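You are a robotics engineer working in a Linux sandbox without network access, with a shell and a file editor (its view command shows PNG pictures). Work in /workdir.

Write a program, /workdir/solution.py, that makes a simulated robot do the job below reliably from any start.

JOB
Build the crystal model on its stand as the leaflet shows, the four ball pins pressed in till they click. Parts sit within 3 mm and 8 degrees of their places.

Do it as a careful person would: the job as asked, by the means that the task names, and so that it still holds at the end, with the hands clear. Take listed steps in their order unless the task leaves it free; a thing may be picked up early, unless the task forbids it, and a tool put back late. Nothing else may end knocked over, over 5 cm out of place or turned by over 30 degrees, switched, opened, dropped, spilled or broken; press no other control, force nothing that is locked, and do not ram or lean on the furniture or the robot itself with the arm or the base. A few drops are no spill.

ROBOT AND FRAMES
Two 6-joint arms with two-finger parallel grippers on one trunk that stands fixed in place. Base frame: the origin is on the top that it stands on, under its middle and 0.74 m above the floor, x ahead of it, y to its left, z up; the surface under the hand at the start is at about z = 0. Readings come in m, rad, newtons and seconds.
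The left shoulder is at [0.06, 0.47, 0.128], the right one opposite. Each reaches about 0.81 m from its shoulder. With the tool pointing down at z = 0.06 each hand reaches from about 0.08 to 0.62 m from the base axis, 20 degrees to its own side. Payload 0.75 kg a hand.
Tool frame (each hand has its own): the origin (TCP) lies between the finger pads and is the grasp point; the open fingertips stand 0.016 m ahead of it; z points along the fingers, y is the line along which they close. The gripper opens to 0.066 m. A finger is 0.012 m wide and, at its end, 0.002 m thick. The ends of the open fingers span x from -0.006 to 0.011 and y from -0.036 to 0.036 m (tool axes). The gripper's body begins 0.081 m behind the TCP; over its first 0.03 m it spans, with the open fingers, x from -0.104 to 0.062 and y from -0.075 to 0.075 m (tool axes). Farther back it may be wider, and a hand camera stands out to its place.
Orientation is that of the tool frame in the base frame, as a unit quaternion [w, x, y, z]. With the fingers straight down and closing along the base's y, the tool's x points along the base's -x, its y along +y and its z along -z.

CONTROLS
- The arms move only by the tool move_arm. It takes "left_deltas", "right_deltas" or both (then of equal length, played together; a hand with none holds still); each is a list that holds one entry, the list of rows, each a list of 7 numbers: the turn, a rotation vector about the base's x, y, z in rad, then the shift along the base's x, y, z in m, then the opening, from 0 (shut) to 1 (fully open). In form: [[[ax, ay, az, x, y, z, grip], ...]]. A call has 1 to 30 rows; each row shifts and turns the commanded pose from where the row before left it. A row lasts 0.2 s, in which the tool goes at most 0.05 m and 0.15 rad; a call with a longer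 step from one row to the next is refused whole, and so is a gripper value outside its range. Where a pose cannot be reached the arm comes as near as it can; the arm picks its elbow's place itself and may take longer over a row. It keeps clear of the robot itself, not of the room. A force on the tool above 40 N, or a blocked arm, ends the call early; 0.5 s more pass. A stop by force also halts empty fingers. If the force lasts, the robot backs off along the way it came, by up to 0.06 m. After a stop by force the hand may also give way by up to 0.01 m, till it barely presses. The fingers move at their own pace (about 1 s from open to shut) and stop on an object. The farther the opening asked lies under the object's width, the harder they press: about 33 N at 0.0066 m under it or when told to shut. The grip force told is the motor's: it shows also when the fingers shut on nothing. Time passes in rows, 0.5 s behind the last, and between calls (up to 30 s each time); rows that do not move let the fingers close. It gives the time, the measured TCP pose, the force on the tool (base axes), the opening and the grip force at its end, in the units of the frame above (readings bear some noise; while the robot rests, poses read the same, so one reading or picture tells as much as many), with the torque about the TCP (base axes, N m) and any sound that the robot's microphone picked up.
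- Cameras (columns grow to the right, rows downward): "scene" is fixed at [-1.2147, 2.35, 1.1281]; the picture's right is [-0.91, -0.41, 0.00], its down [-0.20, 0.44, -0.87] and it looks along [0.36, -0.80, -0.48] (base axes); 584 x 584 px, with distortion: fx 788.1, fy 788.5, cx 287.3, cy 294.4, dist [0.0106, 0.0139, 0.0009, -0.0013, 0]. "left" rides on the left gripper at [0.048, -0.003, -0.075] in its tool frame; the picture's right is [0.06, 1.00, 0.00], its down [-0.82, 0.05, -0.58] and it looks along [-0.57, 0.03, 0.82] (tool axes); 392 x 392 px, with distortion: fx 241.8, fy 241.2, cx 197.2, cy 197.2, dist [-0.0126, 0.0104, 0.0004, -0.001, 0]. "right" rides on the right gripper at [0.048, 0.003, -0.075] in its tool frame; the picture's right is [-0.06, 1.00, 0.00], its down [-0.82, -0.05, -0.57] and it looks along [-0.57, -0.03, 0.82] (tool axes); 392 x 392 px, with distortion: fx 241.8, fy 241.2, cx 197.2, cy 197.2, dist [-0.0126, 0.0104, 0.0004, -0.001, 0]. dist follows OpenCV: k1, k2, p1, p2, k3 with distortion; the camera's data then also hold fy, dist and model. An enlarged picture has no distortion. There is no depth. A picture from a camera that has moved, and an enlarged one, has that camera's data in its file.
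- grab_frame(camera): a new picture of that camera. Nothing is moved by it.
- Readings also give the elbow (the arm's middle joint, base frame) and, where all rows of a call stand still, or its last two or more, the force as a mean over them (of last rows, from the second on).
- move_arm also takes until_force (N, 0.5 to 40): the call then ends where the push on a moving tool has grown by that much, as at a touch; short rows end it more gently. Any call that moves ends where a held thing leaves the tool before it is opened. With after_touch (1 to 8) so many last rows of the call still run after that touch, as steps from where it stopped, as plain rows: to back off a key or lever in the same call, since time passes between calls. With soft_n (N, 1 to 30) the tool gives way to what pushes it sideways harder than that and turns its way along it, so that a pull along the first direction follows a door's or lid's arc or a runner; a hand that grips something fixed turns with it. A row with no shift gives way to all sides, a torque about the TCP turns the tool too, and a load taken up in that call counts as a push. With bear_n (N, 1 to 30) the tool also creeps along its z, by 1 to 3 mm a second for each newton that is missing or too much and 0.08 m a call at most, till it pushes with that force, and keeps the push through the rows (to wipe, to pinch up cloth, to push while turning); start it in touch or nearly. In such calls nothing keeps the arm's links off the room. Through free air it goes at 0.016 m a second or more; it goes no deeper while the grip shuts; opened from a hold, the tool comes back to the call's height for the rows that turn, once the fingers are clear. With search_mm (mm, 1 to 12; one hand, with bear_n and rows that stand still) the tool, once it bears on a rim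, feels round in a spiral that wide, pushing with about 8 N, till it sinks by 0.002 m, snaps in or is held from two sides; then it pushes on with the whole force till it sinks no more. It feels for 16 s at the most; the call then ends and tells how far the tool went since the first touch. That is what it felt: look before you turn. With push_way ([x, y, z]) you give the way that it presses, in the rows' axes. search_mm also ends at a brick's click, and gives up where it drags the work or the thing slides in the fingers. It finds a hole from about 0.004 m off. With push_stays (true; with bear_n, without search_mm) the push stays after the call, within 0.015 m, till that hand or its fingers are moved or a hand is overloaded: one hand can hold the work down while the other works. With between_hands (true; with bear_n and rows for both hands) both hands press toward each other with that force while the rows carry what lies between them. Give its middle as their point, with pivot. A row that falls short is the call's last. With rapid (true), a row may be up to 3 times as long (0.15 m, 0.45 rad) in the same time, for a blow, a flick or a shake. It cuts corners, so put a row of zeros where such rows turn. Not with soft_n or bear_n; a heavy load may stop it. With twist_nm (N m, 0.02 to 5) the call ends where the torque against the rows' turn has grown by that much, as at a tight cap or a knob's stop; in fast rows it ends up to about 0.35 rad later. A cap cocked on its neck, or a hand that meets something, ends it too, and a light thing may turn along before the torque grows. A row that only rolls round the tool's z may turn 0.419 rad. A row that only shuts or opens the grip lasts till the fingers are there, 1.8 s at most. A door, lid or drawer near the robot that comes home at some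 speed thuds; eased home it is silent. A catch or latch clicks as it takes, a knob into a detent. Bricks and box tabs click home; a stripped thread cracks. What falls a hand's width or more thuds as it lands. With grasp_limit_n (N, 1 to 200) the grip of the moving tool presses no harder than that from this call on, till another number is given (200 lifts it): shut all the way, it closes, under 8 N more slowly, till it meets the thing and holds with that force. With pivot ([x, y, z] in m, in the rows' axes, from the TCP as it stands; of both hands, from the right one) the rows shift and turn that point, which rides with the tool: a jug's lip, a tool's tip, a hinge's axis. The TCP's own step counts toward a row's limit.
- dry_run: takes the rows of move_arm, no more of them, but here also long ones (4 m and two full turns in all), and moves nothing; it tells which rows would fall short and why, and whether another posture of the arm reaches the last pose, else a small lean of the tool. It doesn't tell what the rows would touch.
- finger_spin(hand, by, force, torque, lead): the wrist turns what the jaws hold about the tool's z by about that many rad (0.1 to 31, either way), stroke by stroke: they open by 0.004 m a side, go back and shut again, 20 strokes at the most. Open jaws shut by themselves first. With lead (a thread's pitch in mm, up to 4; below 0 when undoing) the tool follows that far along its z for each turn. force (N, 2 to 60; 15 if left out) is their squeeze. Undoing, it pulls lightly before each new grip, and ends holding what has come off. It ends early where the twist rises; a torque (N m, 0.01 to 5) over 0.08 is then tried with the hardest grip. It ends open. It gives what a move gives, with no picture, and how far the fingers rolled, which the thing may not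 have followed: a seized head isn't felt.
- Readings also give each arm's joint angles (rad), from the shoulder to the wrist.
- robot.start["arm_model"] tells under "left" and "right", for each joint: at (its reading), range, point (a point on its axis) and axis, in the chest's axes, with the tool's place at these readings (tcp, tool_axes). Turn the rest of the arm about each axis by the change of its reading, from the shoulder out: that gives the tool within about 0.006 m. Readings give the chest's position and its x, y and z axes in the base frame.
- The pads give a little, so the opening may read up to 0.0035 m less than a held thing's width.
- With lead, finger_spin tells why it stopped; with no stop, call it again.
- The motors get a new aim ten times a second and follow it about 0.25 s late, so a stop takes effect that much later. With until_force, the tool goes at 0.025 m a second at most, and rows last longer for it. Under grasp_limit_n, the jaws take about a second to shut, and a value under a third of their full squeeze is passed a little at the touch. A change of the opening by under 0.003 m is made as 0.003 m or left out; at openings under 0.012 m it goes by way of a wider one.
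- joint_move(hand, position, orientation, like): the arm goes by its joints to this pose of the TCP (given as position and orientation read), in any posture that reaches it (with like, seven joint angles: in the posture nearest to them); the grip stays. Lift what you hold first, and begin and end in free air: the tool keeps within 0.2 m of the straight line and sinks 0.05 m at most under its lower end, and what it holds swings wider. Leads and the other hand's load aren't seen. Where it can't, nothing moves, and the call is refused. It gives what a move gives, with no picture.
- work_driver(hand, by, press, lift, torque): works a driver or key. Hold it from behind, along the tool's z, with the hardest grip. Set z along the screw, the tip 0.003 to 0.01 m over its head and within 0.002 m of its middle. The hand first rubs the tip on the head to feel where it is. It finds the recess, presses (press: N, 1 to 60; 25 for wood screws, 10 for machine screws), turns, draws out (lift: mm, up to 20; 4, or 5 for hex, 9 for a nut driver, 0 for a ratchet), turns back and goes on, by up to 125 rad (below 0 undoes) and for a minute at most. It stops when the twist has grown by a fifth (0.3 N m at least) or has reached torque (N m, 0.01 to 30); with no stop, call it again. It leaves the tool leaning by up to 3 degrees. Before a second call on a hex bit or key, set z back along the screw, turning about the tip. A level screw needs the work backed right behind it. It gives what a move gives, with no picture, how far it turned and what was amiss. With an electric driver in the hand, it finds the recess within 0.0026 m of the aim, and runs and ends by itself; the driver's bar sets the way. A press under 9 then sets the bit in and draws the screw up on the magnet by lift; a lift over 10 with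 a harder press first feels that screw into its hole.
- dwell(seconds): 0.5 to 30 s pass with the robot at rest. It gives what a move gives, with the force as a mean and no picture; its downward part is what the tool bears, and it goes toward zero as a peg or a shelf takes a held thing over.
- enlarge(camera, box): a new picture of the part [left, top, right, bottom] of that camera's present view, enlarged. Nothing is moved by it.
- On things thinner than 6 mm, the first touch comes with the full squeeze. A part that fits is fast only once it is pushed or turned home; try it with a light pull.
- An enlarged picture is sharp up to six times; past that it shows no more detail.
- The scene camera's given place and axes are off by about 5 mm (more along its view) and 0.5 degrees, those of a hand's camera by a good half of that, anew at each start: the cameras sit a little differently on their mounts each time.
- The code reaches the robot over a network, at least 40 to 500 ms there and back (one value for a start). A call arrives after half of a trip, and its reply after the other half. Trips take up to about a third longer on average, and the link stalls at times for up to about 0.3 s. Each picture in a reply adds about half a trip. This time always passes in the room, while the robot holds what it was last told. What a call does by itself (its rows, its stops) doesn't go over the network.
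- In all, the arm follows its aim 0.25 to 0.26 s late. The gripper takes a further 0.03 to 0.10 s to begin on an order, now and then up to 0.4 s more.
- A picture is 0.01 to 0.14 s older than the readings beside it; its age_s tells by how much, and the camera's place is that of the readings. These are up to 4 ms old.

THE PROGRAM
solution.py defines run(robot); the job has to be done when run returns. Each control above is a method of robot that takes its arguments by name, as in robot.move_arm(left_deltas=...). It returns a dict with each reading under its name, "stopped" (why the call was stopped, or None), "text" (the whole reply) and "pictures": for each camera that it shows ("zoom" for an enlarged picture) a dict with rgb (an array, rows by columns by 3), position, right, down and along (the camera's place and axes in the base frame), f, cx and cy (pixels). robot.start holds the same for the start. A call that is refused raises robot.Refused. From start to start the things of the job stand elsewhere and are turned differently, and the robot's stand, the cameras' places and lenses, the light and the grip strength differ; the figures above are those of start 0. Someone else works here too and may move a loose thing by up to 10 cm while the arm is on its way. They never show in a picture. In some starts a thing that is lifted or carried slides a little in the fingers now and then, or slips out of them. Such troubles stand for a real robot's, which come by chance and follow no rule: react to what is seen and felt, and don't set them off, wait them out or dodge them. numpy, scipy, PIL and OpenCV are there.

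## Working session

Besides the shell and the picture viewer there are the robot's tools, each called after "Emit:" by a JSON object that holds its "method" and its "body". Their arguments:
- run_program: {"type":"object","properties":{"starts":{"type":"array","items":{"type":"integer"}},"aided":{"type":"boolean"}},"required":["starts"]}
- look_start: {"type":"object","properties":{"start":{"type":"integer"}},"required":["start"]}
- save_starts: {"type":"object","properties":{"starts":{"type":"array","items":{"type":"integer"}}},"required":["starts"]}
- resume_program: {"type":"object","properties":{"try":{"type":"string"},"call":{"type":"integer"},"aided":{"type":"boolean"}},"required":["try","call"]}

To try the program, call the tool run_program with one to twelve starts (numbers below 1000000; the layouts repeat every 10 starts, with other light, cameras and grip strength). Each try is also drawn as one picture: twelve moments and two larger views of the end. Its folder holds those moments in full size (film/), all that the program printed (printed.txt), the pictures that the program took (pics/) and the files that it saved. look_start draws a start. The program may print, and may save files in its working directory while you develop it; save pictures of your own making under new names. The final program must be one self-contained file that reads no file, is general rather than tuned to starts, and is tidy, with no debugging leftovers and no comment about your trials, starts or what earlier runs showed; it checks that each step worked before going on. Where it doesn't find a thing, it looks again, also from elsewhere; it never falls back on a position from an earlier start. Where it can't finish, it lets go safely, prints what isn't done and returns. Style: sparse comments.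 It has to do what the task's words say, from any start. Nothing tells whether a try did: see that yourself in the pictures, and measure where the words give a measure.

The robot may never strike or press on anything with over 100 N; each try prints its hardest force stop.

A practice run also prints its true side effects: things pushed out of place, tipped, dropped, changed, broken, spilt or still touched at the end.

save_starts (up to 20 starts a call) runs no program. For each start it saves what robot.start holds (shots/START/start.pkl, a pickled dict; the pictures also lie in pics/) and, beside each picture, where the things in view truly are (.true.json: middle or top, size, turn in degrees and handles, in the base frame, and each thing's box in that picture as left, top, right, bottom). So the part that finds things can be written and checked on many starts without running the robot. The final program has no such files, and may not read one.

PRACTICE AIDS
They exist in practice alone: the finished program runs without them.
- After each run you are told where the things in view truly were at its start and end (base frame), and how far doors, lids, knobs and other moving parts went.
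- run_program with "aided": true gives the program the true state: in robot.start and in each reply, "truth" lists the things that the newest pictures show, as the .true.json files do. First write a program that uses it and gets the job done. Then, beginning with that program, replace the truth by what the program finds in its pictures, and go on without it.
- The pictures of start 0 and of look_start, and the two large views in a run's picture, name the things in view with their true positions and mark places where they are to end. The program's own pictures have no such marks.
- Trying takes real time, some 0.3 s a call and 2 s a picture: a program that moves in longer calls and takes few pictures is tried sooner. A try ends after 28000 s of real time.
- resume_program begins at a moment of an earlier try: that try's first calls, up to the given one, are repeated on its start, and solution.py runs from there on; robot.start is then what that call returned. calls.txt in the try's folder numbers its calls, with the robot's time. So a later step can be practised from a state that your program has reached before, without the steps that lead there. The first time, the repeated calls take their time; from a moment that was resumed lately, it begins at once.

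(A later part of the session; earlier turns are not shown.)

```bash
cd /workdir; cat src/a_base.py src/b_arm.py
```

```text
"""Builds the perovskite cell on its stand, in the leaflet's order.

Both hand cameras first survey the table; those pictures also calibrate the arms. Each part is then measured
where it lies, gripped so that the same hold suits the stand, measured again in the hand, fitted and checked.
Lengths are in m, poses are 4 x 4 matrices in the base frame, and a part's own z is its bore or shaft.
"""
from collections import namedtuple

import cv2
import numpy as np
from scipy import ndimage
from scipy.spatial.transform import Rotation

UP = np.array([0.0, 0.0, 1.0])


# ---------------------------------------------------------------- geometry

def norm(v):
    return np.linalg.norm(v, axis=-1)


def unit(v):
    v = np.asarray(v, float)
    return v / np.maximum(norm(v), 1e-12)[..., None]


def angle(a, b):
    return np.arccos(np.clip(np.sum(unit(a) * unit(b), -1), -1, 1))


def rot(v):
    v = np.array(v, float)
    return Rotation.from_rotvec(v.reshape(-1, 3)).as_matrix().reshape(v.shape[:-1] + (3, 3))


def rotvec(R):
    return Rotation.from_matrix(R).as_rotvec()


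def about(axis, a):
    a = np.asarray(a, float)
    i, j = (axis + 1) % 3, (axis + 2) % 3
    R = np.zeros(a.shape + (3, 3))
    R[..., axis, axis] = 1
    R[..., i, i] = R[..., j, j] = np.cos(a)
    R[..., j, i] = np.sin(a)
    R[..., i, j] = -R[..., j, i]
    return R


def swing(a, b):
    """The smallest rotation that takes direction a to direction b."""
    return rot(unit(np.cross(a, b) + [1e-10, 0, 0]) * angle(a, b)[..., None])


def pose(p=(0, 0, 0), R=np.eye(3)):
    p = np.asarray(p, float)
    T = np.zeros(np.broadcast_shapes(p.shape[:-1], R.shape[:-2]) + (4, 4))
    T[..., :3, :3], T[..., :3, 3], T[..., 3, 3] = R, p, 1
    return T


def pointing(p, axis):
    return pose(p, swing(UP, axis))


def inv(T):
    R = np.swapaxes(T[..., :3, :3], -1, -2)
    return pose(-(R @ T[..., :3, 3:])[..., 0], R)


def apply(T, X):
    X = np.asarray(X, float)
    shift = T[..., :3, 3] if X.ndim == 1 or T.ndim == 2 else T[..., None, :3, 3]
    return X @ np.swapaxes(T[..., :3, :3], -1, -2) + shift


def shifted(T, d):
    return pose(T[..., :3, 3] + d, T[..., :3, :3])


def nudged(T, x):
    return pose(T[:3, 3] + x[3:], rot(x[:3]) @ T[:3, :3])


def offset(T, ref):
    return np.r_[rotvec(T[:3, :3] @ ref[:3, :3].T), T[:3, 3] - ref[:3, 3]]


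def flat(x, y, yaw, z=0.0):
    return pose(np.stack(np.broadcast_arrays(x, y, z), -1), about(2, yaw))


def planar(T):
    return np.r_[T[:2, 3], np.arctan2(T[1, 0], T[0, 0])]


def heading(a):
    return about(2, a)[..., 0]


def circle(n):
    return heading((np.arange(n) + 0.5) * 2 * np.pi / n)


def globe(n):
    k = np.arange(n) + 0.5
    z = 1 - 2 * k / n
    return heading(k * 2.399963) * np.sqrt(1 - z * z)[:, None] + z[:, None] * UP


# ---------------------------------------------------------------- arms

UPPER_ARM, FOREARM, HAND = np.array([0.05955, 0.0, 0.3]), 0.3, 0.19974
WRIST_TO_TOOL = np.array([[0.0, 0, 1], [0, 1, 0], [-1, 0, 0]])
Q_LOW = np.array([-2.0, -1.3, 0.5, -2.6, 0.3, -2.98])
Q_HIGH = np.array([2.0, 1.17, 2.92, 2.6, 2.1, 2.98])
SAG = np.array([0, 0.0028, 0.0017, 0.011, 0.011, 0.0])           # rad per N m of gravity
FRICTION = np.array([0.003, 0.016, 0.007, 0.003, 0.003, 0.003])  # rad by which a joint trails its command
FULL_GAP = 0.066
# Spread of the calibration: joint offsets, joint flex, base turn and shift, camera turn and shift.
CAL_SPREAD = np.r_[0.03, 0.03, 0.03, 0.08, 0.08, 0.08, 1e-4, 0.003, 0.005, 0.01, 0.01, 0.01,
                   0.02, 0.02, 0.002, 0.015, 0.015, 0.01, [0.006] * 3, [0.004] * 3]


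class Halt(Exception):
    """A step cannot go on as planned."""


class Missing(Halt):
    """A part is no longer at the place where it was."""

    def __init__(self, place):
        super().__init__("a part has gone from its place")
        self.place = place


def camera_pose(picture):
    return pose(picture["position"], rot(rotvec(np.array([picture[axis] for axis in ("right", "down", "along")]).T)))


class Arm:
    def __init__(self, robot, side):
        model = robot.start["arm_model"][side]
        self.robot, self.side = robot, side
        self.shoulder = np.add(robot.start["chest position"], model["point"][1])
        self.sign = np.sign(model["axis"][0][2])
        self.cal, self.origin, self.friction = np.zeros(len(CAL_SPREAD)), np.eye(4), FRICTION
        self.grip, self.cast = 1.0, (0.0, 0.0)
        self.held = self.hold = None
        self.heard = ""
        self.read(robot.start)
        self.mount = inv(self.reading) @ camera_pose(robot.start["pictures"][side])
        self.sync()

    def read(self, reply):
        w, x, y, z = reply[self.side + "_orientation"]
        self.reading = pose(reply[self.side + "_position"], Rotation.from_quat([x, y, z, w]).as_matrix())
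        self.q = np.delete(reply[self.side + "_joint angles"], 2)
        self.gap = reply[self.side + "_finger_gap"]
        self.force = np.array(reply[self.side + "_force"])

    def sync(self):
        self.command, self.in_step = self.q - SAG * self.gravity(self.q), False

    def chain(self, q):
        """The nominal tool pose, and a point on each joint's axis with that axis."""
        q, s = np.asarray(q, float), self.sign
        waist = about(2, s * q[..., 0])
        elbow = self.shoulder + waist @ about(1, q[..., 1]) @ UPPER_ARM
        fore = waist @ about(1, q[..., 1] + q[..., 2] - np.pi / 2) @ about(0, s * q[..., 3])
        wrist = elbow + FOREARM * fore[..., 0]
        hand = fore @ about(1, q[..., 4]) @ about(0, s * q[..., 5])
        shoulder = np.broadcast_to(self.shoulder, elbow.shape)
        points = np.stack([shoulder, shoulder, elbow, wrist, wrist, wrist], -2)
        axes = np.stack([s * waist[..., 2], waist[..., 1], waist[..., 1], s * fore[..., 0], fore[..., 1],
                         s * hand[..., 0]], -2)
        return pose(wrist + HAND * hand[..., 0], hand @ WRIST_TO_TOOL), points, axes

    def gravity(self, q):
        T, points, axes = self.chain(q)
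        shoulder, elbow, wrist = points[..., 1, :], points[..., 2, :], points[..., 3, :]
        torque = np.zeros(np.shape(q))
        for joints, mass, centre in ((2, 0.79, 0.3 * shoulder + 0.7 * elbow), (3, 0.8, 0.45 * elbow + 0.55 * wrist),
                                     (6, 0.75, apply(T, [-0.02, 0, -0.1]))):
            moment = np.cross(centre[..., None, :] - points, -9.81 * mass * UP)
            torque[..., :joints] += np.sum(moment * axes, -1)[..., :joints]
        return torque

    def base(self):
        return self.origin @ pose(self.shoulder + self.cal[15:18], rot(self.cal[12:15])) @ pose(-self.shoulder)

    def bend(self, q):
        return self.cal[:6] + self.cal[6:12] * self.gravity(q)

    def tool_at(self, q):
        return self.base() @ self.chain(q + self.bend(q))[0]

    def tool(self):
        return self.tool_at(self.q) @ inv(self.chain(self.q)[0]) @ self.reading

    def camera_at(self, q, reading):
        return self.tool_at(q) @ pose(self.cal[21:24], rot(self.cal[18:21])) @ inv(self.chain(q)[0]) @ reading

    def camera_twists(self, q):
        """How each calibration value turns and shifts the camera, about the base's origin."""
        T, points, axes = self.chain(q + self.bend(q))

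        def turns(axes, points):
            return np.c_[axes, np.cross(points, axes)]

        joints, still = turns(axes, points), np.zeros((3, 3))
        return np.r_[joints, joints * self.gravity(q)[:, None], turns(np.eye(3), self.shoulder),
                     np.c_[still, np.eye(3)], turns(T[:3, :3].T, T[:3, 3]), np.c_[still, T[:3, :3].T]].T

    def joints_for(self, T):
        """Joint readings at which the tool truly has the pose T, and whether they are usable."""
        T, s = inv(self.base()) @ T, self.sign
        w = T[..., :3, 3] - HAND * T[..., :3, 2] - self.shoulder
        upper, crook, d = norm(UPPER_ARM), np.arctan2(UPPER_ARM[0], UPPER_ARM[2]), norm(w)
        yaw = np.arctan2(w[..., 1], w[..., 0])
        lift = angle(w, UP) - np.arccos(np.clip((upper ** 2 + d * d - FOREARM ** 2) / (2 * upper * d), -1, 1)) - crook
        elbow = np.arccos(np.clip((d * d - upper ** 2 - FOREARM ** 2) / (2 * upper * FOREARM), -1, 1)) + crook
        fore = about(2, yaw) @ about(1, lift + elbow - np.pi / 2)
        M = np.swapaxes(fore, -1, -2) @ T[..., :3, :3] @ WRIST_TO_TOOL.T
        true = np.stack([s * yaw, lift, elbow, s * np.arctan2(M[..., 1, 0], -M[..., 2, 0]),
                         np.arccos(np.clip(M[..., 0, 0], -1, 1)), s * np.arctan2(M[..., 0, 1], M[..., 0, 2])], -1)
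        q = true - self.bend(true - self.cal[:6])
        return q, np.all((q > Q_LOW) & (q < Q_HIGH), -1)

    def send(self, rows, **options):
        for i in range(0, len(rows), 30):
            chunk = [[*map(float, row), float(self.grip)] for row in rows[i:i + 30]]
            reply = self.robot.move_arm(**{self.side + "_deltas": [chunk]}, **options)
            self.read(reply)
            self.heard += reply["text"].lower()
            if reply["stopped"]:
                self.sync()
                raise Halt(f"the {self.side} arm was stopped: {reply['stopped']}")

    def follow(self, path, step=0.035, free=True):
        """Moves through joint readings, with commands that lead them by the sag and the friction."""
        fine = between([self.q, *path], 24)
        run = np.r_[0, np.cumsum(self.row_shares(fine, step))]
        marks = np.linspace(0, run[-1], int(np.ceil(run[-1])) + 1)
        if run[-1] > 0.5:
            marks = np.unique(np.r_[marks, 0.35 * marks[1], run[-1] - marks[1] * np.array([0.45, 0.15, 0.04])])
        aims = np.stack([np.interp(marks, run, joint) for joint in fine.T], -1)
        ways = np.clip(np.diff(aims, axis=0) / np.diff(marks)[:, None] * run[-1] / 0.002, -1, 1)
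        self.steer(aims[1:] - SAG * self.gravity(aims[1:]) + ways * self.friction)
        miss = self.q - path[-1]
        if np.abs(miss).max() > 0.08:
            self.sync()
            raise Halt(f"the {self.side} arm fell short")
        if free:
            self.friction = np.clip(self.friction - 0.12 * ways[-1] * miss * self.in_step, FRICTION / 2, 2 * FRICTION)
            self.command = self.command + (0.5 if self.in_step else 1) * miss
            self.in_step = True

    def row_shares(self, qs, step):
        moves = deltas(self.chain(qs)[0])
        return np.maximum.reduce([norm(moves[:, 3:]) / step, norm(moves[:, :3]) / min(0.14, 4 * step),
                                  np.abs(np.diff(qs, axis=0)).max(1) / (5 * step)]) + 1e-9

    def steer(self, commands):
        commands = np.r_[[self.command], commands]
        counts = np.ceil(self.row_shares(commands, 0.047) * 0.97).astype(int)
        rows = [np.linspace(a, b, n, endpoint=False) for a, b, n in zip(commands, commands[1:], counts)]
        self.command = commands[-1]
        self.send(np.r_[deltas(self.chain(np.concatenate(rows + [commands[-1:]]))[0]), np.zeros((1, 6))])

    def straight(self, start, end, n=4):
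        return self.joints_for(np.array([nudged(start, k * offset(end, start) / n) for k in range(1, n + 1)]))[0]

    def glide(self, T, step=0.012, free=True):
        self.follow(self.straight(self.tool(), T), step, free)

    def settle(self, T, point=(0, 0, 0), within=0.0007):
        """Corrects the pose until a point of the tool is over its aim."""
        for _ in range(6):
            miss = apply(self.tool(), point) - apply(T, point)
            if norm(miss * [1, 1, 0.4]).max() < within:
                break
            self.glide(T)
            within *= 1.12

    def set_gap(self, gap, **options):
        self.grip = np.clip(gap / FULL_GAP, 0, 1)
        self.send(np.zeros((2, 6)), **options)


def between(knots, n):
    return np.concatenate([np.linspace(a, b, n, endpoint=False) for a, b in zip(knots, knots[1:])] + [knots[-1:]])


def deltas(T):
    return np.c_[rotvec(T[1:, :3, :3] @ np.swapaxes(T[:-1, :3, :3], 1, 2)), np.diff(T[:, :3, 3], axis=0)]
```

```bash
cd /workdir; cat src/h_build.py
```

```text
# ---------------------------------------------------------------- the job

# Bearing, reach and height of the hand, then extra wrist pitch, side swing and roll.
SURVEY = [(-0.45, 0.3, 0.26, 0, 0, 1.4), (-0.1, 0.36, 0.26, 0, 0.2, 1.5), (0.25, 0.3, 0.24, 0.2, -0.1, 1.6),
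          (0.55, 0.38, 0.28, -0.15, 0.1, 1.4), (0.85, 0.3, 0.25, 0, 0, 1.7), (1.2, 0.3, 0.26, 0.1, -0.2, 1.4),
          (1.2, 0.24, 0.24, 0.25, 0, 0.4), (0.6, 0.22, 0.26, 0.3, 0, -0.3), (1.2, 0.32, 0.27, 0, 0, -1.4),
          (0.9, 0.4, 0.25, -0.1, 0.2, -1.6), (0.55, 0.3, 0.24, 0, -0.2, -1.4), (0.2, 0.38, 0.27, 0.1, 0, -1.7),
          (-0.2, 0.3, 0.24, -0.2, 0.1, -1.5)]
PARKED = (0, 0.3, 0.28, 0, 0, 0)
# Wrist joints for the close looks at the stand.
STAND_WRISTS = [(0.6, 1.3, -2.2), (-0.5, 1.0, -2.6), (0, 1.7, -0.4), (0.6, 1.1, 2.6), (-0.6, 1.3, 2.2)]


def posture(arm, bearing, reach, z, pitch, side, roll):
    R = about(2, arm.sign * bearing)
    T = pose(arm.shoulder * [1, 1, 0] + R @ [reach, 0, z], R @ np.diag([-1.0, 1, -1]))
    return arm.joints_for(T)[0] + [0, 0, 0, side, pitch, roll]


class Builder:
    def __init__(self, robot):
        self.robot, self.bench = robot, Bench()
        self.arms = [Arm(robot, "left"), Arm(robot, "right")]
        self.active = None

    # ------------------------------------------------------------ moving and looking

    def use(self, arm):
        if self.active not in (arm, None):
            self.active.follow(route(self.bench, self.active, posture(self.active, *PARKED)))
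        self.active = arm

    def travel(self, arm, q):
        self.use(arm)
        arm.follow(route(self.bench, arm, q))

    def arm_for(self, X):
        return min(self.arms, key=lambda arm: norm(X - arm.shoulder) - 0.2 * (arm is self.active))

    def picture(self, arm, spheres=None):
        """A picture of the whole view, or enlarged around some spheres."""
        camera = self.robot.start["pictures"][arm.side]
        size = side = len(camera["rgb"])
        corner = np.zeros(2)
        if spheres is not None:
            X = (spheres[:, None, :3] + spheres[:, None, 3:] * globe(40)).reshape(-1, 3)
            X = apply(inv(arm.camera_at(arm.q, arm.reading @ arm.mount)), X)
            uv = (X[:, :2] / X[:, 2:].clip(0.01) * camera["f"] + [camera["cx"], camera["cy"]]).clip(0, size)
            side = np.clip(np.ptp(uv, axis=0).max(), size / 5, size)
            corner = ((uv.min(0) + uv.max(0) - side) / 2).clip(0, size - side)
        box = [int(v) for v in (*corner, *(corner.astype(int) + side))]
        return View(arm, self.robot.enlarge(camera=arm.side, box=box)["pictures"]["zoom"])

    def look_at(self, arm, X, radius, earlier=(), wanted=None):
        """Takes a picture of a place, from a wanted direction or else from a new one."""
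        def penalty(ways):
            if wanted is not None:
                return 4 * angle(ways, wanted)
            alike = sum(8 * (0.62 - angle(ways, view.eye - X)).clip(0) for view in earlier)
            return alike + 6 * (angle(ways, UP) - 0.35 - 0.15 * len(earlier)).clip(0)

        if not arm.held:
            arm.grip = 1.0
        distances = np.array([0.23, 0.29, 0.37]) + 0.6 * max(radius - 0.07, 0)
        self.travel(arm, viewpoint(self.bench, arm, X, distances, penalty))
        return self.picture(arm, np.array([[*X, radius]]))

    def sweep(self, arm):
        for entry in SURVEY:
            arm.follow([posture(arm, *entry)])
            yield self.picture(arm)

    # ------------------------------------------------------------ the survey

    def survey(self):
        for arm in self.arms:
            arm.follow([arm.joints_for(shifted(arm.tool(), [-0.03, -0.03 * arm.sign, 0.03]))[0], posture(arm, *PARKED)])
        calibrations = [self.calibrate(arm) for arm in self.arms]
        self.align(calibrations)
        bench = self.bench
        for arm, calibration in zip(self.arms, calibrations):
            plate = Fit(plate_outline, pose(apply(arm.base(), arm.shoulder) * [1, 1, 0]), calibration.views,
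                        [1e-4, 1e-4, 0.03, 0.01, 0.01, 1e-4], 0.015)
            bench.add_arm(plate.T)
            bench.add_tray(flat(*planar(search_tray(calibration.views, -arm.sign).T)), pegged=arm.side == "left")
        bench.add_leaflet(search_leaflet([view for c in calibrations for view in c.views]).T)
        for calibration in calibrations:
            self.take_stock(calibration.views)

    def calibrate(self, arm):
        calibration, views = Calibration(arm), list(self.sweep(arm))
        arm.cast = colour_cast(views)
        for view in views:
            calibration.add(view)
        calibration.rematch()
        tray = flat(*planar(search_tray(views, -arm.sign).T))
        for view in views:
            fit = Fit(tray_outline, tray, [view], [0.005] * 3 + [0.003] * 3)
            if fit.support > 0.7:
                calibration.add_board(view, fit, tray)
        calibration.solve(5)
        stand = search_stand(views, np.array([0.32, 0.0]), 0.3)
        for wrist in STAND_WRISTS:
            T = pose(stand[:3, 3] + 0.03 * UP - TURNS @ (LENS + 0.29 * about(1, -0.28) @ UP), TURNS)
            q, usable = arm.joints_for(T)
            q = min(q[usable & (T[:, 2, 3] > CRUISE + 0.025)], key=lambda q: norm(q[3:] - wrist))
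            up = np.array([0, -0.12, 0, 0, 0, 0])
            arm.follow([arm.q + up, q + up, q])
            view = self.picture(arm, placed(stand, np.c_[RODS + DECK * UP, [0.055] * 5]))
            fit = self.sight_stand(arm, view, stand)
            calibration.add(fit.view if fit else view)
            if fit:
                stand = flat(*planar(fit.T))
                calibration.add_board(fit.view, fit, stand)
                calibration.solve(4)
        calibration.rematch()
        if len(calibration.boards) < 2:
            raise Halt("the stand was not found")
        arm.follow([arm.q + up, posture(arm, *PARKED)])
        return calibration

    def sight_stand(self, arm, view, guess):
        """Fits the stand in this picture, or else searches a wide one for it."""
        blockers = None if self.bench.stand is None else self.bench.blockers(arm=arm)
        fit = fit_stand(view, guess, blockers)
        if fit.support < 0.6:
            view = self.picture(arm)
            found = search_stand([view], guess[:2, 3], 0.24, planar(guess)[2])
            if self.bench.fitted:
                blockers = np.concatenate([placed(found @ part.T, part.kind.spheres()) for part in self.bench.fitted])
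            fit = fit_stand(view, found, blockers)
        fit.view = view
        note("stand", fit.support, fit.points, fit.hits, offset(fit.T, guess) * 1000)  #D
        return fit if fit.support > 0.6 and fit.hits.get("brass", 0) > 10 else None

    def align(self, calibrations):
        """Shifts both arms' frames halfway toward each other, so that they agree on the stand."""
        one, other = (calibration.boards[-1].copy() for calibration in calibrations)
        other[2] -= np.round((other[2] - one[2]) / (np.pi / 2)) * np.pi / 2
        self.bench.stand = flat(*(one + other) / 2)
        note("align", (one - other) * 1000)  #D
        for calibration, state in zip(calibrations, (one, other)):
            calibration.arm.origin = self.bench.stand @ inv(flat(*state))
            for view in calibration.views:
                view.place()

    def take_stock(self, views, near=None):
        side = -views[0].arm.sign
        low, high = ((-0.05, side * 0.3 - 0.35), (0.62, side * 0.3 + 0.35)) if near is None else (near - 0.25, near + 0.25)
        self.bench.review_balls(views, 3 if near is None else 2)
        for kind in (SPINDLE, TUBE, FRAME):
            if self.bench.missing(kind) > 0:
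                self.bench.look_for(kind, views, low, high)
        note("stock", {k.name: self.bench.missing(k) for k in KINDS if self.bench.missing(k)})  #D

    def search_near(self, X):
        arm, X, views = self.arm_for(X), X * [1, 1, 0], []
        for _ in range(3):
            views.append(self.look_at(arm, X, 0.22, views))
        self.take_stock(views, X)

    def search_all(self):
        for arm in self.arms:
            arm.grip = 1.0
            self.travel(arm, posture(arm, *SURVEY[0]))
            self.take_stock(list(self.sweep(arm)))

    def find_stand(self, arm):
        views = []
        for _ in range(4):
            views.append(self.look_at(arm, self.bench.stand[:3, 3] + DECK * UP, 0.12, views))
            fit = self.sight_stand(arm, views[-1], self.bench.stand)
            if fit:
                return self.bench.move_stand(fit.T)
        raise Halt("the stand was not found")

    # ------------------------------------------------------------ picking up

    def inspect(self, part):
        """Measures a loose part from two sides, or more if its bore does not show."""
        arm, kind, views, wanted = self.arm_for(part.place), part.kind, [], None
        while len(views) < 6:
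            views.append(self.look_at(arm, part.place, max(0.06, norm(kind.spheres()[:, :3]).max() + 0.02), views, wanted))
            if len(views) < 2:
                continue
            self.bench.review_balls(views)
            if part not in self.bench.loose:
                raise Missing(part.place)
            blockers, axis = self.bench.blockers(part.place), part.T[:3, 2]
            if kind.layer == "red":
                axis, shaft = shaft_of(views, part.place, blockers)
                note("shaft", axis, shaft)  #D
                part.kind = PIN if shaft > 0.36 or part.place[2] > 0.05 else RED
                if part.kind is not kind:
                    part.T = pointing(part.place, axis)
                    raise Halt(f"the {kind.name} is a {part.kind.name}")
            if isinstance(kind, Bead):
                axis, score = bore_of(views, kind, part.place)
                sight = max((unit(view.eye - part.place) @ axis for view in views), key=abs)
                note("bore", axis, score, sight)  #D
                wanted = axis * np.sign(sight) if score > 0.4 and wanted is None else None
                if score < 0.5 or abs(sight) < 0.6 and wanted is not None:
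                    continue
            fit = Fit(kind.outline, pose(part.place, swing(part.T[:3, 2], axis) @ part.T[:3, :3]), views,
                      [0.08] * 3 + [0.003] * 3, 0.0012 if kind.layer in RADIUS else 0.004, blockers)
            note("inspect", kind.name, fit.T[:3, 3] * 1000, fit.T[:3, 2], fit.support, keep=("inspect", kind, fit.T, views))  #D
            if fit.support > 0.55:
                part.T = fit.T
                return
            if kind.layer not in RADIUS:
                self.bench.loose.remove(part)
                raise Missing(part.place)
        raise Halt(f"a {kind.name} could not be made out")

    def plan_for(self, part, goals):
        """A way straight to the stand, or else to a place on the table from which there is one."""
        bench, kind = self.bench, part.kind
        options = {arm: grasps(bench, arm, part) for arm in self.arms}
        bench.loose.remove(part)
        try:
            plans = [best_plan(bench, arm, kind, options[arm], goals) for arm in self.arms]
            direct = min(filter(None, plans), key=lambda plan: plan.cost, default=None)
            if direct and direct.cost < 7:
                return direct
            takers = sorted(self.arms, key=lambda arm: min(norm(goal.T[:3, 3] - arm.shoulder) for goal in goals))
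            for taker, giver in ((taker, giver) for taker in takers for giver in takers if options[giver]):
                for rest in resting_goals(bench, kind, giver, taker):
                    first = best_plan(bench, giver, kind, options[giver], [rest])
                    second = first and best_plan(bench, taker, kind, grasps(bench, taker, Part(kind, rest.T)), goals)
                    if second and (not direct or max(first.cost, second.cost) < direct.cost - 2):
                        return first
            if not direct:
                raise Halt(f"no way was found to take a {kind.name} to the stand")
            return direct
        finally:
            bench.loose.append(part)

    def pick(self, part, arm, grasp):
        kind, tool = part.kind, grasp.tool
        self.use(arm)
        arm.set_gap(grasp.gap)
        self.travel(arm, arm.joints_for(backed(tool, BACK_OFF))[0])
        view = self.picture(arm, placed(part.T, kind.spheres() + [0, 0, 0, 0.008]))
        fit = Fit(kind.outline, part.T, [view], [0.01] * 3 + [0.001] * 3, 0.003, self.bench.blockers(part.place))
        note("last look", fit.support, offset(fit.T, part.T) * 1000, keep=("last", kind, fit.T, [view]))  #D
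        if fit.support < 0.5:
            raise Halt(f"the {kind.name} is no longer where it was")
        tool = shifted(tool, fit.T[:3, 3] - part.place)
        arm.glide(backed(tool, 0.012))
        arm.glide(tool, 0.006)
        arm.settle(tool, within=0.0012)
        arm.set_gap(0)
        note("gripped", arm.gap * 1000, offset(arm.tool(), tool) * 1000)  #D
        if abs(arm.gap - kind.width + 0.001) > 0.0036:
            arm.set_gap(grasp.gap)
            arm.glide(backed(tool, BACK_OFF))
            raise Halt(f"the fingers missed the {kind.name}")
        self.bench.loose.remove(part)
        arm.held, arm.hold = kind, grasp.hold
        arm.glide(shifted(tool, LIFT * UP))

    def measure_hold(self, arm):
        """Finds how the part sits in the fingers."""
        kind, T = arm.held, arm.tool() @ arm.hold
        if arm.gap < kind.width - 0.005:
            raise Halt(f"the {kind.name} has left the fingers")
        view = self.picture(arm, placed(T, kind.spheres() + [0, 0, 0, 0.008]))
        fit = fit_held(view, kind, T)
        note("hold", fit.support, fit.hits, offset(inv(arm.tool()) @ fit.T, arm.hold) * 1000, keep=("hold", kind, fit.T, [view]))  #D
        if fit.support < 0.45:
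            raise Halt(f"the {kind.name} could not be made out in the fingers")
        arm.hold = inv(arm.tool()) @ fit.T

    # ------------------------------------------------------------ setting down

    def carry(self, arm, goals):
        self.measure_hold(arm)
        plan = best_plan(self.bench, arm, arm.held, [Grasp(0, None, None, arm.hold)], goals)
        if not plan:
            raise Halt(f"the {arm.held.name} cannot be placed as it is held")
        self.travel(arm, arm.joints_for(shifted(plan.T, plan.goal.rise * UP) @ inv(arm.hold))[0])
        self.measure_hold(arm)
        return plan

    def lower(self, arm, T, height, step=0.012, free=True):
        tool = shifted(T, height * UP) @ inv(arm.hold)
        arm.glide(tool, step, free)
        return tool

    def release(self, arm):
        arm.set_gap(arm.held.width + RELEASE_PLAY)
        arm.held = None

    def put_down(self, arm, goals):
        kind, plan = arm.held, self.carry(arm, goals)
        self.lower(arm, plan.T, 0.008)
        self.lower(arm, plan.T, -0.0005, 0.006, False)
        self.release(arm)
        self.bench.loose.append(Part(kind, plan.T))
        self.bench.loose[-1].setbacks = -1
        arm.glide(shifted(arm.tool(), LIFT * UP))

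    def goals(self, kind, seats):
        entry = (SOCKET_TOP if kind is PIN else ROD_TOP) + kind.foot - seats[0][2]
        fall = 0.0 if kind in (PIN, FRAME) else np.clip(entry - 0.025, 0, 0.07)
        return [Goal(self.bench.stand @ pose(seat), entry + HOVER, fall) for seat in seats]

    def mount(self, arm, seats):
        """Threads the held part on its rod, or presses it into its socket, and lets go."""
        bench, kind = self.bench, arm.held
        plan = self.carry(arm, self.goals(kind, seats))
        seat, entry = inv(bench.stand) @ plan.T, plan.goal.rise - HOVER
        feet = CORNERS if kind is FRAME else CENTRE - kind.foot * UP
        view = self.picture(arm)
        fit = fit_stand(view, bench.stand, bench.blockers(arm=arm), (0.002, 0.002, 0.01, 0.002, 0.002, 0.0007))
        note("hover stand", fit.support, fit.points, fit.hits, offset(fit.T, bench.stand) * 1000, keep=("stand", None, fit.T, [view]))  #D
        if fit.support < 0.5:
            self.find_stand(arm)
            raise Halt("the stand was not where it had been")
        T = fit.T @ seat
        arm.settle(self.lower(arm, T, entry + 0.004), apply(arm.hold, feet))
        self.lower(arm, T, entry - 0.009, 0.006, False)
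        self.measure_hold(arm)
        miss = apply(inv(T) @ arm.tool() @ arm.hold, feet) - feet
        note("entered", (miss - entry * UP) * 1000, arm.force)  #D
        if miss[:, 2].max() > entry - 0.004 or norm(miss[:, :2]).max() > 0.004:
            arm.glide(shifted(arm.tool(), 0.02 * UP))
            raise Halt(f"the {kind.name} did not go on")
        if kind is PIN:
            self.press(arm, T)
        else:
            self.lower(arm, T, plan.fall + 0.001, 0.012, False)
        note("down", plan.fall, offset(arm.tool() @ arm.hold, T) * 1000)  #D
        self.release(arm)
        bench.fitted.append(Part(kind, seat))
        arm.glide(shifted(T, max(plan.goal.rise, 0.03) * UP) @ inv(arm.hold), 0.02)
        view = self.picture(arm, placed(T, kind.spheres() + [0, 0, 0, 0.015]))
        fit = Fit(kind.outline, T, [view], [0.03] * 3 + [0.001, 0.001, 0.004], 0.003, bench.blockers(T[:3, 3]))
        note("seated", fit.support, fit.points, offset(fit.T, T) * 1000, keep=("seated", kind, fit.T, [view]))  #D

    def press(self, arm, T):
        arm.send(np.zeros((8, 6)), bear_n=28, push_way=[0, 0, -1])
        arm.sync()

    # ------------------------------------------------------------ the steps

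    def open_seats(self, places, z):
        return [seat for seat in places + z * UP if all(norm(part.place - seat) > 0.005 for part in self.bench.fitted)]

    def advance(self, kind, seats):
        """Does the next thing that brings a part of this kind to one of the seats."""
        bench = self.bench
        if self.active and self.active.held:
            return self.mount(self.active, seats)
        parts = [part for part in bench.loose if part.kind is kind]
        if not parts:
            return self.search_all()
        part = min(parts, key=lambda part: part.setbacks + norm(part.place - bench.stand[:3, 3]))
        part.setbacks += 1
        self.inspect(part)
        goals = self.goals(kind, seats)
        plan = self.plan_for(part, goals)
        note("plan", plan.arm.side, plan.cost, plan.grasp.cost, "lean", np.degrees(angle(plan.grasp.tool[:3, 2], -UP)), plan.grasp.hold[:3, 2], plan.grasp.hold[:3, 3] * 1000, plan.grasp.gap, plan.T[:3, 3], plan.fall)  #D
        self.pick(part, plan.arm, plan.grasp)
        if any(plan.goal is goal for goal in goals):
            self.mount(plan.arm, seats)
        else:
            self.put_down(plan.arm, [plan.goal])

    def build(self):
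        self.survey()
        for kind, places, z in STEPS:
            for _ in range(3 * len(places) + 3):
                seats = self.open_seats(places, z)
                if not seats:
                    break
                note("====", kind.name, len(seats))  #D
                try:
                    self.advance(kind, seats)
                except Missing as missing:
                    note("MISSING", missing.place)  #D
                    self.search_near(missing.place)
                except Halt as halt:
                    note("HALT", halt)  #D
                    arm = self.active
                    if arm.held and arm.gap < arm.held.width - 0.005:
                        arm.held = None
                        self.search_near(arm.tool()[:3, 3])
            else:
                raise Halt("gave up")
        self.use(None)


def run(robot):
    Builder(robot).build()
```

```bash
cd /workdir; cat src/c_view.py src/c_wfit.py src/c_xkit.py
```

```text
# ---------------------------------------------------------------- pictures

FINGER_HULL = np.array([[x, y, z] for z, xs, ys in ((0.018, (-0.004, 0.009), (-0.0015, 0.004)),
                                                    (-0.06, (-0.025, 0.031), (0.0, 0.023))) for x in xs for y in ys])


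class View:
    """A picture of a hand camera, placed by its arm's calibration."""

    def __init__(self, arm, picture):
        self.arm, self.q, self.gap, self.rgb = arm, arm.q, arm.gap, picture["rgb"]
        self.f, self.centre = picture["f"], np.array([picture["cx"], picture["cy"]])
        self.reading = camera_pose(picture)
        self.layers, self.found = {}, {}
        self.place()
        self.free = np.ones(self.rgb.shape[:2], np.float32)
        for side in (-1, 1):
            self.hide(apply(arm.tool_at(self.q), (FINGER_HULL + [0, self.gap / 2, 0]) * [1, side, 1]))

    def place(self):
        self.T = self.arm.camera_at(self.q, self.reading)
        self.eye = self.T[:3, 3]

    def hide(self, X):
        cv2.fillConvexPoly(self.free, cv2.convexHull(self.project(X).clip(-3e4, 3e4).astype(np.int32)), 0)

    def project(self, X):
        Y = (X - self.eye) @ self.T[:3, :3]
        return Y[..., :2] / np.maximum(Y[..., 2:], 1e-3) * self.f + self.centre

    def rays(self, uv):
        return unit(np.concatenate([(uv - self.centre) / self.f, np.ones_like(uv[..., :1])], -1))

    def layer(self, name, blur=0.7):
        """An image in which the named material stands out bright."""
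        if (name, blur) not in self.layers:
            green, warm, light = shades(self.rgb, blur)
            layer = LAYERS[name](green - self.arm.cast[0], warm - self.arm.cast[1], light)
            self.layers[name, blur] = layer.astype(np.float32)
        return self.layers[name, blur]

    def balls(self, colour):
        if colour not in self.found:
            self.found[colour] = find_balls(self, colour)
        return self.found[colour]

    def sees(self, uv):
        return sample(self.free, uv) > 0.99


BALL_LEVELS = {"green": 0.45, "red": 0.26}
LAYERS = {
    "any": lambda green, warm, light: np.dstack([0.6 * green, 0.3 * warm, 0.6 * light]),
    "green": lambda green, warm, light: green - 0.5 * np.maximum(warm, 0),
    "red": lambda green, warm, light: -green,
    "warm": lambda green, warm, light: warm,
    "light": lambda green, warm, light: light,
    "dark": lambda green, warm, light: -light,
    "wood": lambda green, warm, light: 0.5 * warm - green,
    "brass": lambda green, warm, light: green + 0.3 * warm + 0.3 * light,
    "grey": lambda green, warm, light: -np.hypot(green, 0.4 * np.maximum(warm, 0)).clip(0, 0.3),
    "white": lambda green, warm, light: 0.25 * light - np.hypot(green, 0.4 * np.maximum(warm, 0)).clip(0, 0.3),
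}


def shades(rgb, blur):
    r, g, b = cv2.split(np.log(cv2.GaussianBlur(rgb.astype(np.float32), (0, 0), blur) + 8))
    return g - (r + b) / 2, r - b, (r + g + b) / 3


def colour_cast(views):
    """How far the table's green is tinted in these pictures."""
    green, warm, _ = np.concatenate([np.reshape(shades(view.rgb[:140], 2), (3, -1)) for view in views], 1)
    count, greens, warms = np.histogram2d(green, warm, (28, 35), ((0.06, 0.34), (-0.3, 0.4)))
    i, j = np.unravel_index(ndimage.gaussian_filter(count, 1.5).argmax(), count.shape)
    return greens[i] - 0.175, warms[j] + 0.01


def sample(image, uv):
    points = uv.reshape(-1, 2).astype(np.float32)
    grid = np.pad(points, ((0, 1024 - len(points) % 1024), (0, 0))).reshape(-1, 1024, 2)
    values = cv2.remap(image, grid, None, cv2.INTER_LINEAR).reshape((-1,) + image.shape[2:])
    return values[:len(points)].reshape(uv.shape[:-1] + image.shape[2:])


def edge_steps(view, name, uv, normal, reach):
    """How far along each normal the layer falls off most steeply, and by how much."""
    s = np.arange(-np.ceil(reach) - 2, np.ceil(reach) + 2.1, 0.5)
    profile = sample(view.layer(name), uv[:, None] + s[:, None] * normal[:, None])
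    fall, s = profile[:, :-6] - profile[:, 6:], s[3:-3]
    if name == "any":
        fall = norm(fall)
    k = np.argmax(fall * np.exp(-0.5 * (s / reach) ** 2), 1)
    step, fall, window = s[k], fall[np.arange(len(k)), k], np.arange(-2.5, 2.6, 0.5)
    for _ in range(2):
        line = uv[:, None] + (step[:, None] + window)[..., None] * normal[:, None]
        colours = sample(view.rgb, line).astype(float)
        rise = np.sum(np.diff(colours, axis=1) * (colours[:, -1:] - colours[:, :1]), -1).clip(0) ** 2 + 1e-6
        step = step + rise @ (window[1:] - 0.25) / rise.sum(1)
    return step, fall * view.sees(line[:, 0]) * view.sees(line[:, -1])


def cone_through(rays):
    n = np.linalg.lstsq(rays, np.ones(len(rays)), rcond=None)[0]
    return unit(n), np.arccos(min(1 / norm(n), 1 - 1e-9))


def find_balls(view, colour):
    """Round things of a colour, each as its direction in the camera's frame and its angular radius."""
    level = BALL_LEVELS[colour]
    layer, rng, found = view.layer(colour), np.random.default_rng(0), []
    mask = cv2.morphologyEx((layer > level).astype(np.uint8), cv2.MORPH_OPEN, np.ones((3, 3)))
    for contour in cv2.findContours(mask, cv2.RETR_EXTERNAL, cv2.CHAIN_APPROX_NONE)[0]:
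        rays = view.rays(contour[:, 0].astype(float))
        for _ in range(3):
            if len(rays) < 0.1 * view.f:
                break
            a, b, c = rays[rng.integers(len(rays), size=(3, 200))]
            axes = unit(np.cross(b - a, c - a))
            axes *= np.sign(axes[:, 2:])
            halves = angle(axes, a)
            slack = (0.8 / view.f + 0.015 * halves)[:, None]
            miss = np.arccos(np.clip(axes @ rays.T, -1, 1)) - halves[:, None]
            best = np.argmax((np.abs(miss) < slack).sum(1) * (halves > 0.02) * (halves < 0.3))
            if not 0.02 < halves[best] < 0.3:
                break
            ball = refine_ball(view, colour, level, *cone_through(rays[np.abs(miss[best]) < slack[best]]))
            if ball and all(angle(ball[0], axis) > 0.5 * half for axis, half in found):
                found.append(ball)
            rays = rays[miss[best] > 2 * slack[best]]
    return found


def refine_ball(view, colour, level, axis, half):
    def rim(scale):
        directions = (circle(72) * np.sin(scale * half) + UP * np.cos(scale * half)) @ swing(UP, axis).T
        return directions[:, :2] / directions[:, 2:] * view.f + view.centre

    for _ in range(2):
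        if not 0.015 < half < 0.35:
            return None
        uv, normal = rim(1), unit(rim(1.01) - rim(1))
        step, fall = edge_steps(view, colour, uv, normal, 2 + 0.03 * half * view.f)
        rays = view.rays(uv + step[:, None] * normal)[fall > 0.05]
        for slack in (3, 1.5, 1):
            if len(rays) < 28:
                return None
            axis, half = cone_through(rays)
            rays = rays[np.abs(angle(rays, axis) - half) < slack * (0.6 / view.f + 0.006 * half)]
    inside = np.r_[rim(0.8), rim(0.5)]
    inside = inside[view.sees(inside)]
    return (axis, half) if len(inside) > 50 and np.mean(sample(view.layer(colour), inside) > 0.8 * level) > 0.6 else None


def top_view(views, name, z, low, high, cell=0.002):
    """The layer as seen on the level z, indexed by x and y; nan where no picture shows it."""
    x, y = np.meshgrid(np.arange(low[0], high[0], cell), np.arange(low[1], high[1], cell), indexing="ij")
    X, stack = np.stack([x, y, np.full_like(x, z)], -1), []
    for view in views:
        uv = view.project(X)
        stack.append(np.where(view.sees(uv), sample(view.layer(name), uv), np.inf))
    stack = np.sort(stack, 0)
    count = np.isfinite(stack).sum(0)
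    return np.where(count > 0, np.take_along_axis(stack, (count // 2)[None], 0)[0], np.nan), X


# ---------------------------------------------------------------- outlines
# An outline is a list of (layer, points, tangents, outward directions) in a thing's own frame.

def ring(layer, centre, radius, n=20, sign=1, keep=None):
    out = circle(n) if keep is None else circle(n)[keep(circle(n))]
    return layer, centre + radius * out, np.cross(UP, out), sign * out


def line(layer, a, b, out, n=16):
    return layer, np.linspace(a, b, n), np.tile(unit(np.subtract(b, a)), (n, 1)), np.tile(out, (n, 1))


def slab(layer, eye, a, b, z):
    """The top edges of a board, but for those whose side faces the eye squarely."""
    half, lines = np.array([a, b, 0]), []
    for out in heading(np.arange(4) * np.pi / 2):
        middle, along = out * half + z * UP, 0.95 * np.cross(UP, out) * half
        if out @ unit(eye - middle) < 0.15:
            lines.append(line(layer, middle - along, middle + along, out, 24))
    return lines


def flanks(layer, eye, radius, z0, z1, n=16):
    bearing, wide = np.arctan2(eye[1], eye[0]), np.arccos(min(radius / (norm(eye[:2]) + 1e-9), 1))
    sides = heading(bearing + np.array([-wide, wide])) if wide > 0.3 else []
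    return [line(layer, radius * out + z0 * UP, radius * out + z1 * UP, out, n) for out in sides]


def ends(layer, eye, radius, half):
    """The arcs of a cylinder's two ends that belong to its silhouette."""
    return [ring(layer, s * half * UP, radius, 28, keep=lambda out: (out @ eye > radius) != (s * eye[2] > half))
            for s in (-1, 1)]


def limb(layer, eye, radius, clear=1.0, n=64):
    tip = radius / norm(eye)
    out = (circle(n) * np.sqrt(max(1 - tip * tip, 0)) + tip * UP) @ swing(UP, eye).T
    out = out[np.abs(out[:, 2]) <= clear]
    return layer, radius * out, np.cross(unit(eye), out), out


def shown(line, eye, spheres):
    """The stretch of a line that is neither before nor behind these spheres."""
    ray, to = unit(line[1] - eye), spheres[:, :3] - eye
    keep = np.all(norm(to) ** 2 - (ray @ to.T) ** 2 > spheres[:, 3] ** 2, 1)
    return (line[0], *(values[keep] for values in line[1:]))


def traced(view, outline, T, solids):
    """The outline's points that this picture shows, with their pixels and outward normals."""
    for layer, X, tangent, out in outline(apply(inv(T), view.eye)):
        uv, along, outward = (view.project(apply(T, X + 1e-4 * d)) for d in (0, tangent, out))
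        normal = unit(along - uv)[:, ::-1] * [1, -1]
        normal *= np.sign(np.sum(normal * (outward - uv), 1))[:, None]
        X = apply(T, X)
        keep = view.sees(uv) & ~hidden(view.eye, X, solids)
        if keep.any():
            yield layer, X[keep], uv[keep], normal[keep]


def hidden(eye, X, solids):
    if solids is None or not len(solids) or not len(X):
        return np.zeros(len(X), bool)
    ray, to = unit(X - eye), solids[:, :3] - eye
    depth = ray @ to.T
    return np.any((norm(to) ** 2 - depth ** 2 < solids[:, 3] ** 2) & (depth > 0)
                  & (depth < norm(X - eye)[:, None] - 0.004), 1)


class Fit:
    """Moves an outline onto the edges in the pictures, starting from a pose known to within a spread."""

    def __init__(self, outline, T, views, spread, reach=0.004, solids=None, start=None):
        guess, prior = T, np.diag(1 / np.asarray(spread, float) ** 2)
        T = guess if start is None else start
        for scale in (1, 1, 0.6, 0.6, 0.35, 0.2, 0, 0):
            H, g, self.points, self.hits = np.zeros((6, 6)), np.zeros(6), 0, {}
            for view in views:
                for layer, X, uv, normal in traced(view, outline, T, solids):
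                    depth = (X - view.eye) @ view.T[:3, 2]
                    pixels = max(2.5, scale * reach * view.f / depth.mean(), 0.0004 * view.f / depth.mean())
                    step, fall = edge_steps(view, layer, uv, normal, pixels)
                    plane = np.c_[normal * view.f, -np.sum(normal * (uv - view.centre), 1)] @ view.T[:3, :3].T
                    J = np.c_[np.cross(X - T[:3, 3], plane), plane] / depth[:, None]
                    w = np.clip(fall / 0.08 - 0.3, 0, 1) / (1 + (step / (0.45 * pixels)) ** 2) ** 2
                    H += J.T @ (J * w[:, None]) / (0.5 * pixels) ** 2
                    g += J.T @ (w * step) / (0.5 * pixels) ** 2
                    self.points += len(X)
                    self.hits[layer] = self.hits.get(layer, 0) + int(np.sum(w > 0.25))
            T = nudged(T, np.linalg.solve(H + prior, g - prior @ offset(T, guess)))
        self.T, self.information = T, H
        self.support = sum(self.hits.values()) / max(self.points, 25)


def best_patch(image, X, weight, reach, yaws):
    """Where, and at which yaw, a pattern (+1 inside, -1 around it) fits a top view best."""
    cell = X[1, 0, 0] - X[0, 0, 0]
    k = np.arange(-int(reach / cell), int(reach / cell) + 1) * cell
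    grid = np.stack(np.meshgrid(k, k, indexing="ij"), -1)
    known, values = np.isfinite(image).astype(np.float32), np.nan_to_num(image).astype(np.float32)
    best = (-np.inf, None)
    for yaw in yaws:
        kernel, score, share = weight(*np.moveaxis(grid @ about(2, yaw)[:2, :2], -1, 0)), 0, 1
        for sign in (1, -1):
            part = (kernel * sign > 0).astype(np.float32)
            total, count = (cv2.filter2D(a, -1, part / part.sum(), borderType=cv2.BORDER_CONSTANT)
                            for a in (values, known))
            score, share = score + sign * total / np.maximum(count, 0.05), np.minimum(share, count)
        score = score * np.sqrt(share.clip(0)) * (share > 0.2)
        i, j = np.unravel_index(score.argmax(), score.shape)
        if score[i, j] > best[0]:
            best = (score[i, j], flat(*X[i, j, :2], yaw))
    return best[1]


def rectangle(a, b, band=0.01):
    def weight(x, y):
        d = np.maximum(np.abs(x) - a, np.abs(y) - b)
        return -np.sign(d) * (np.abs(d) < band)
    return weight, np.hypot(a + band, b + band)


# ---------------------------------------------------------------- the kit

CORNERS = circle(4) * 0.05 * np.sqrt(2)
SOCKETS = heading(np.arange(4) * np.pi / 2) * 0.05
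CENTRE = np.zeros((1, 3))
RODS = np.r_[CORNERS, CENTRE]
TRAY_TOP, DECK, SOCKET_TOP, ROD_TOP = 0.009, 0.024, 0.0265, 0.151
G = dict(mouth=.00575, bore=.004, sink=.00175, collar=.005, collarz=.061, bar=.003, eye=.008, ebore=.005, fz=.004, bz=.004)


def beaded(a, b, radius, spacing):
    n = int(norm(np.subtract(b, a)) / spacing) + 2
    return np.c_[np.linspace(a, b, n), np.full(n, radius)]


class Kind:
    """A sort of part: a ball, a stem or both, reaching down to its foot."""
    flips = True

    def __init__(self, name, layer, count, foot, ball=0.0, stem=0.0, support=0.55):
        self.name, self.layer, self.count, self.foot, self.ball, self.stem = name, layer, count, foot, ball, stem
        self.width, self.support = 2 * (stem or ball), support

    def spheres(self):
        reach = (self.foot - 0.6 * self.stem) * UP
        stem = beaded(-reach, reach * self.flips, self.stem, 0.005) if self.stem else np.zeros((0, 4))
        return np.r_[[[0, 0, 0, self.ball]], stem]


class Bead(Kind):
    def outline(self, eye):
        lines, side = [limb(self.layer, eye, self.ball, 0.88)], np.sign(eye[2])
        if abs(unit(eye - side * self.foot * UP)[2]) > 0.3:
            lines += [ring("any", side * self.foot * UP, G['mouth'], 28)]
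        return lines


class Sleeve(Kind):
    def outline(self, eye):
        lines = flanks(self.layer, eye, self.stem, -self.foot, self.foot, 24) + ends(self.layer, eye, self.stem, self.foot)
        if self.ball:
            lines = [shown(line, eye, np.array([[0, 0, 0, 1.05 * self.ball]])) for line in lines]
            lines.append(shown(limb(self.layer, eye, self.ball, n=40), eye, self.spheres()[1:] * [1, 1, 1, 1.15]))
        return lines


class Pin(Kind):
    flips = False

    def outline(self, eye):
        shaft = flanks("any", eye, self.stem, 0.002 - G['collarz'], -0.016, 20) + [ring("any", -G['collarz'] * UP, G['collar'], 20, keep=lambda out: np.abs(out @ unit(eye * [1, 1, 0])) < 0.7)]
        return [limb("red", eye, self.ball, 0.95)] + [shown(line, eye, np.array([[0, 0, 0, 1.05 * self.ball]])) for line in shaft]


class Frame(Kind):
    def spheres(self):
        bars = [beaded(a, b, 0.0045, 0.006) for a, b in zip(CORNERS, np.roll(CORNERS, 1, 0))]
        return np.concatenate([np.c_[CORNERS, [0.008] * 4], *bars])

    def outline(self, eye):
        lines, up = [], np.sign(eye[2]) * UP
        for middle in SOCKETS:
            along = 0.8 * np.cross(UP, middle)
            for out in unit([middle, -middle]):
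                edge = middle + G['bar'] * out
                edge = edge + G['bz'] * up * (1 if out @ (eye - edge) < 0 else -1)
                lines.append(line("white", edge - along, edge + along, out, 14))
        for c in CORNERS:
            lines.append(ring("white", c + G['fz'] * up, G['eye'], 24, keep=lambda out: (out @ unit(c) > -0.3) & (out @ (eye - c) < 0)))
            lines.append(ring("white", c - G['fz'] * up, G['eye'], 24, keep=lambda out: (out @ unit(c) > 0.3) & (out @ (eye - c) > 0)))
        return lines


GREEN = Bead("green bead", "green", 8, 0.016, ball=0.017)
RED = Bead("red bead", "red", 2, 0.0137, ball=0.015)
SPINDLE = Sleeve("grey spindle", "grey", 1, 0.0363, ball=0.012, stem=0.0065)
TUBE = Sleeve("black tube", "dark", 4, 0.03, stem=0.007, support=0.72)
PIN = Pin("ball pin", "red", 4, 0.078, ball=0.015, stem=0.0028)
PIN.width = 0.03
FRAME = Frame("white frame", "white", 1, 0.004, stem=0.003)
KINDS = GREEN, RED, SPINDLE, TUBE, PIN, FRAME
RADIUS = {"green": GREEN.ball, "red": RED.ball}
STEPS = [(RED, CENTRE, 0.04), (SPINDLE, CENTRE, 0.09), (GREEN, CORNERS, 0.04), (PIN, SOCKETS, 0.09),
         (TUBE, CORNERS, 0.086), (RED, CENTRE, 0.14), (FRAME, CENTRE, 0.12), (GREEN, CORNERS, 0.14)]


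def deck_outline(eye):
    sockets = [ring("brass", c + SOCKET_TOP * UP, 0.00617, keep=lambda out: out @ unit(eye - c) < 0.12)
               for c in np.r_[SOCKETS, CENTRE]]
    return sockets + slab("wood", eye, 0.075, 0.075, DECK)


def stand_outline(eye):
    return deck_outline(eye) + [ring("light", c + 0.15 * UP, 0.0029) for c in RODS]


def tray_outline(eye):
    return slab("warm", eye, 0.1352, 0.1252, TRAY_TOP)


def leaflet_outline(eye):
    left, up, foot = np.array([0, 0.206, 0]), np.array([0.064, 0, 0.2]), 0.004 * UP
    sides = [line("white", foot + side, foot + side + up, unit(side)) for side in (left, -left)]
    return sides + [line("white", foot - 0.95 * left, foot + 0.95 * left, -unit(up), 32)]


def plate_outline(eye):
    return [line("grey", *apply(flat(0, 0, yaw), [[0.1024, -0.03, 0.012], [0.1024, 0.03, 0.012]]), heading(yaw), 8)
            for yaw in np.arange(8) * np.pi / 4 if heading(yaw) @ eye > 0]
```

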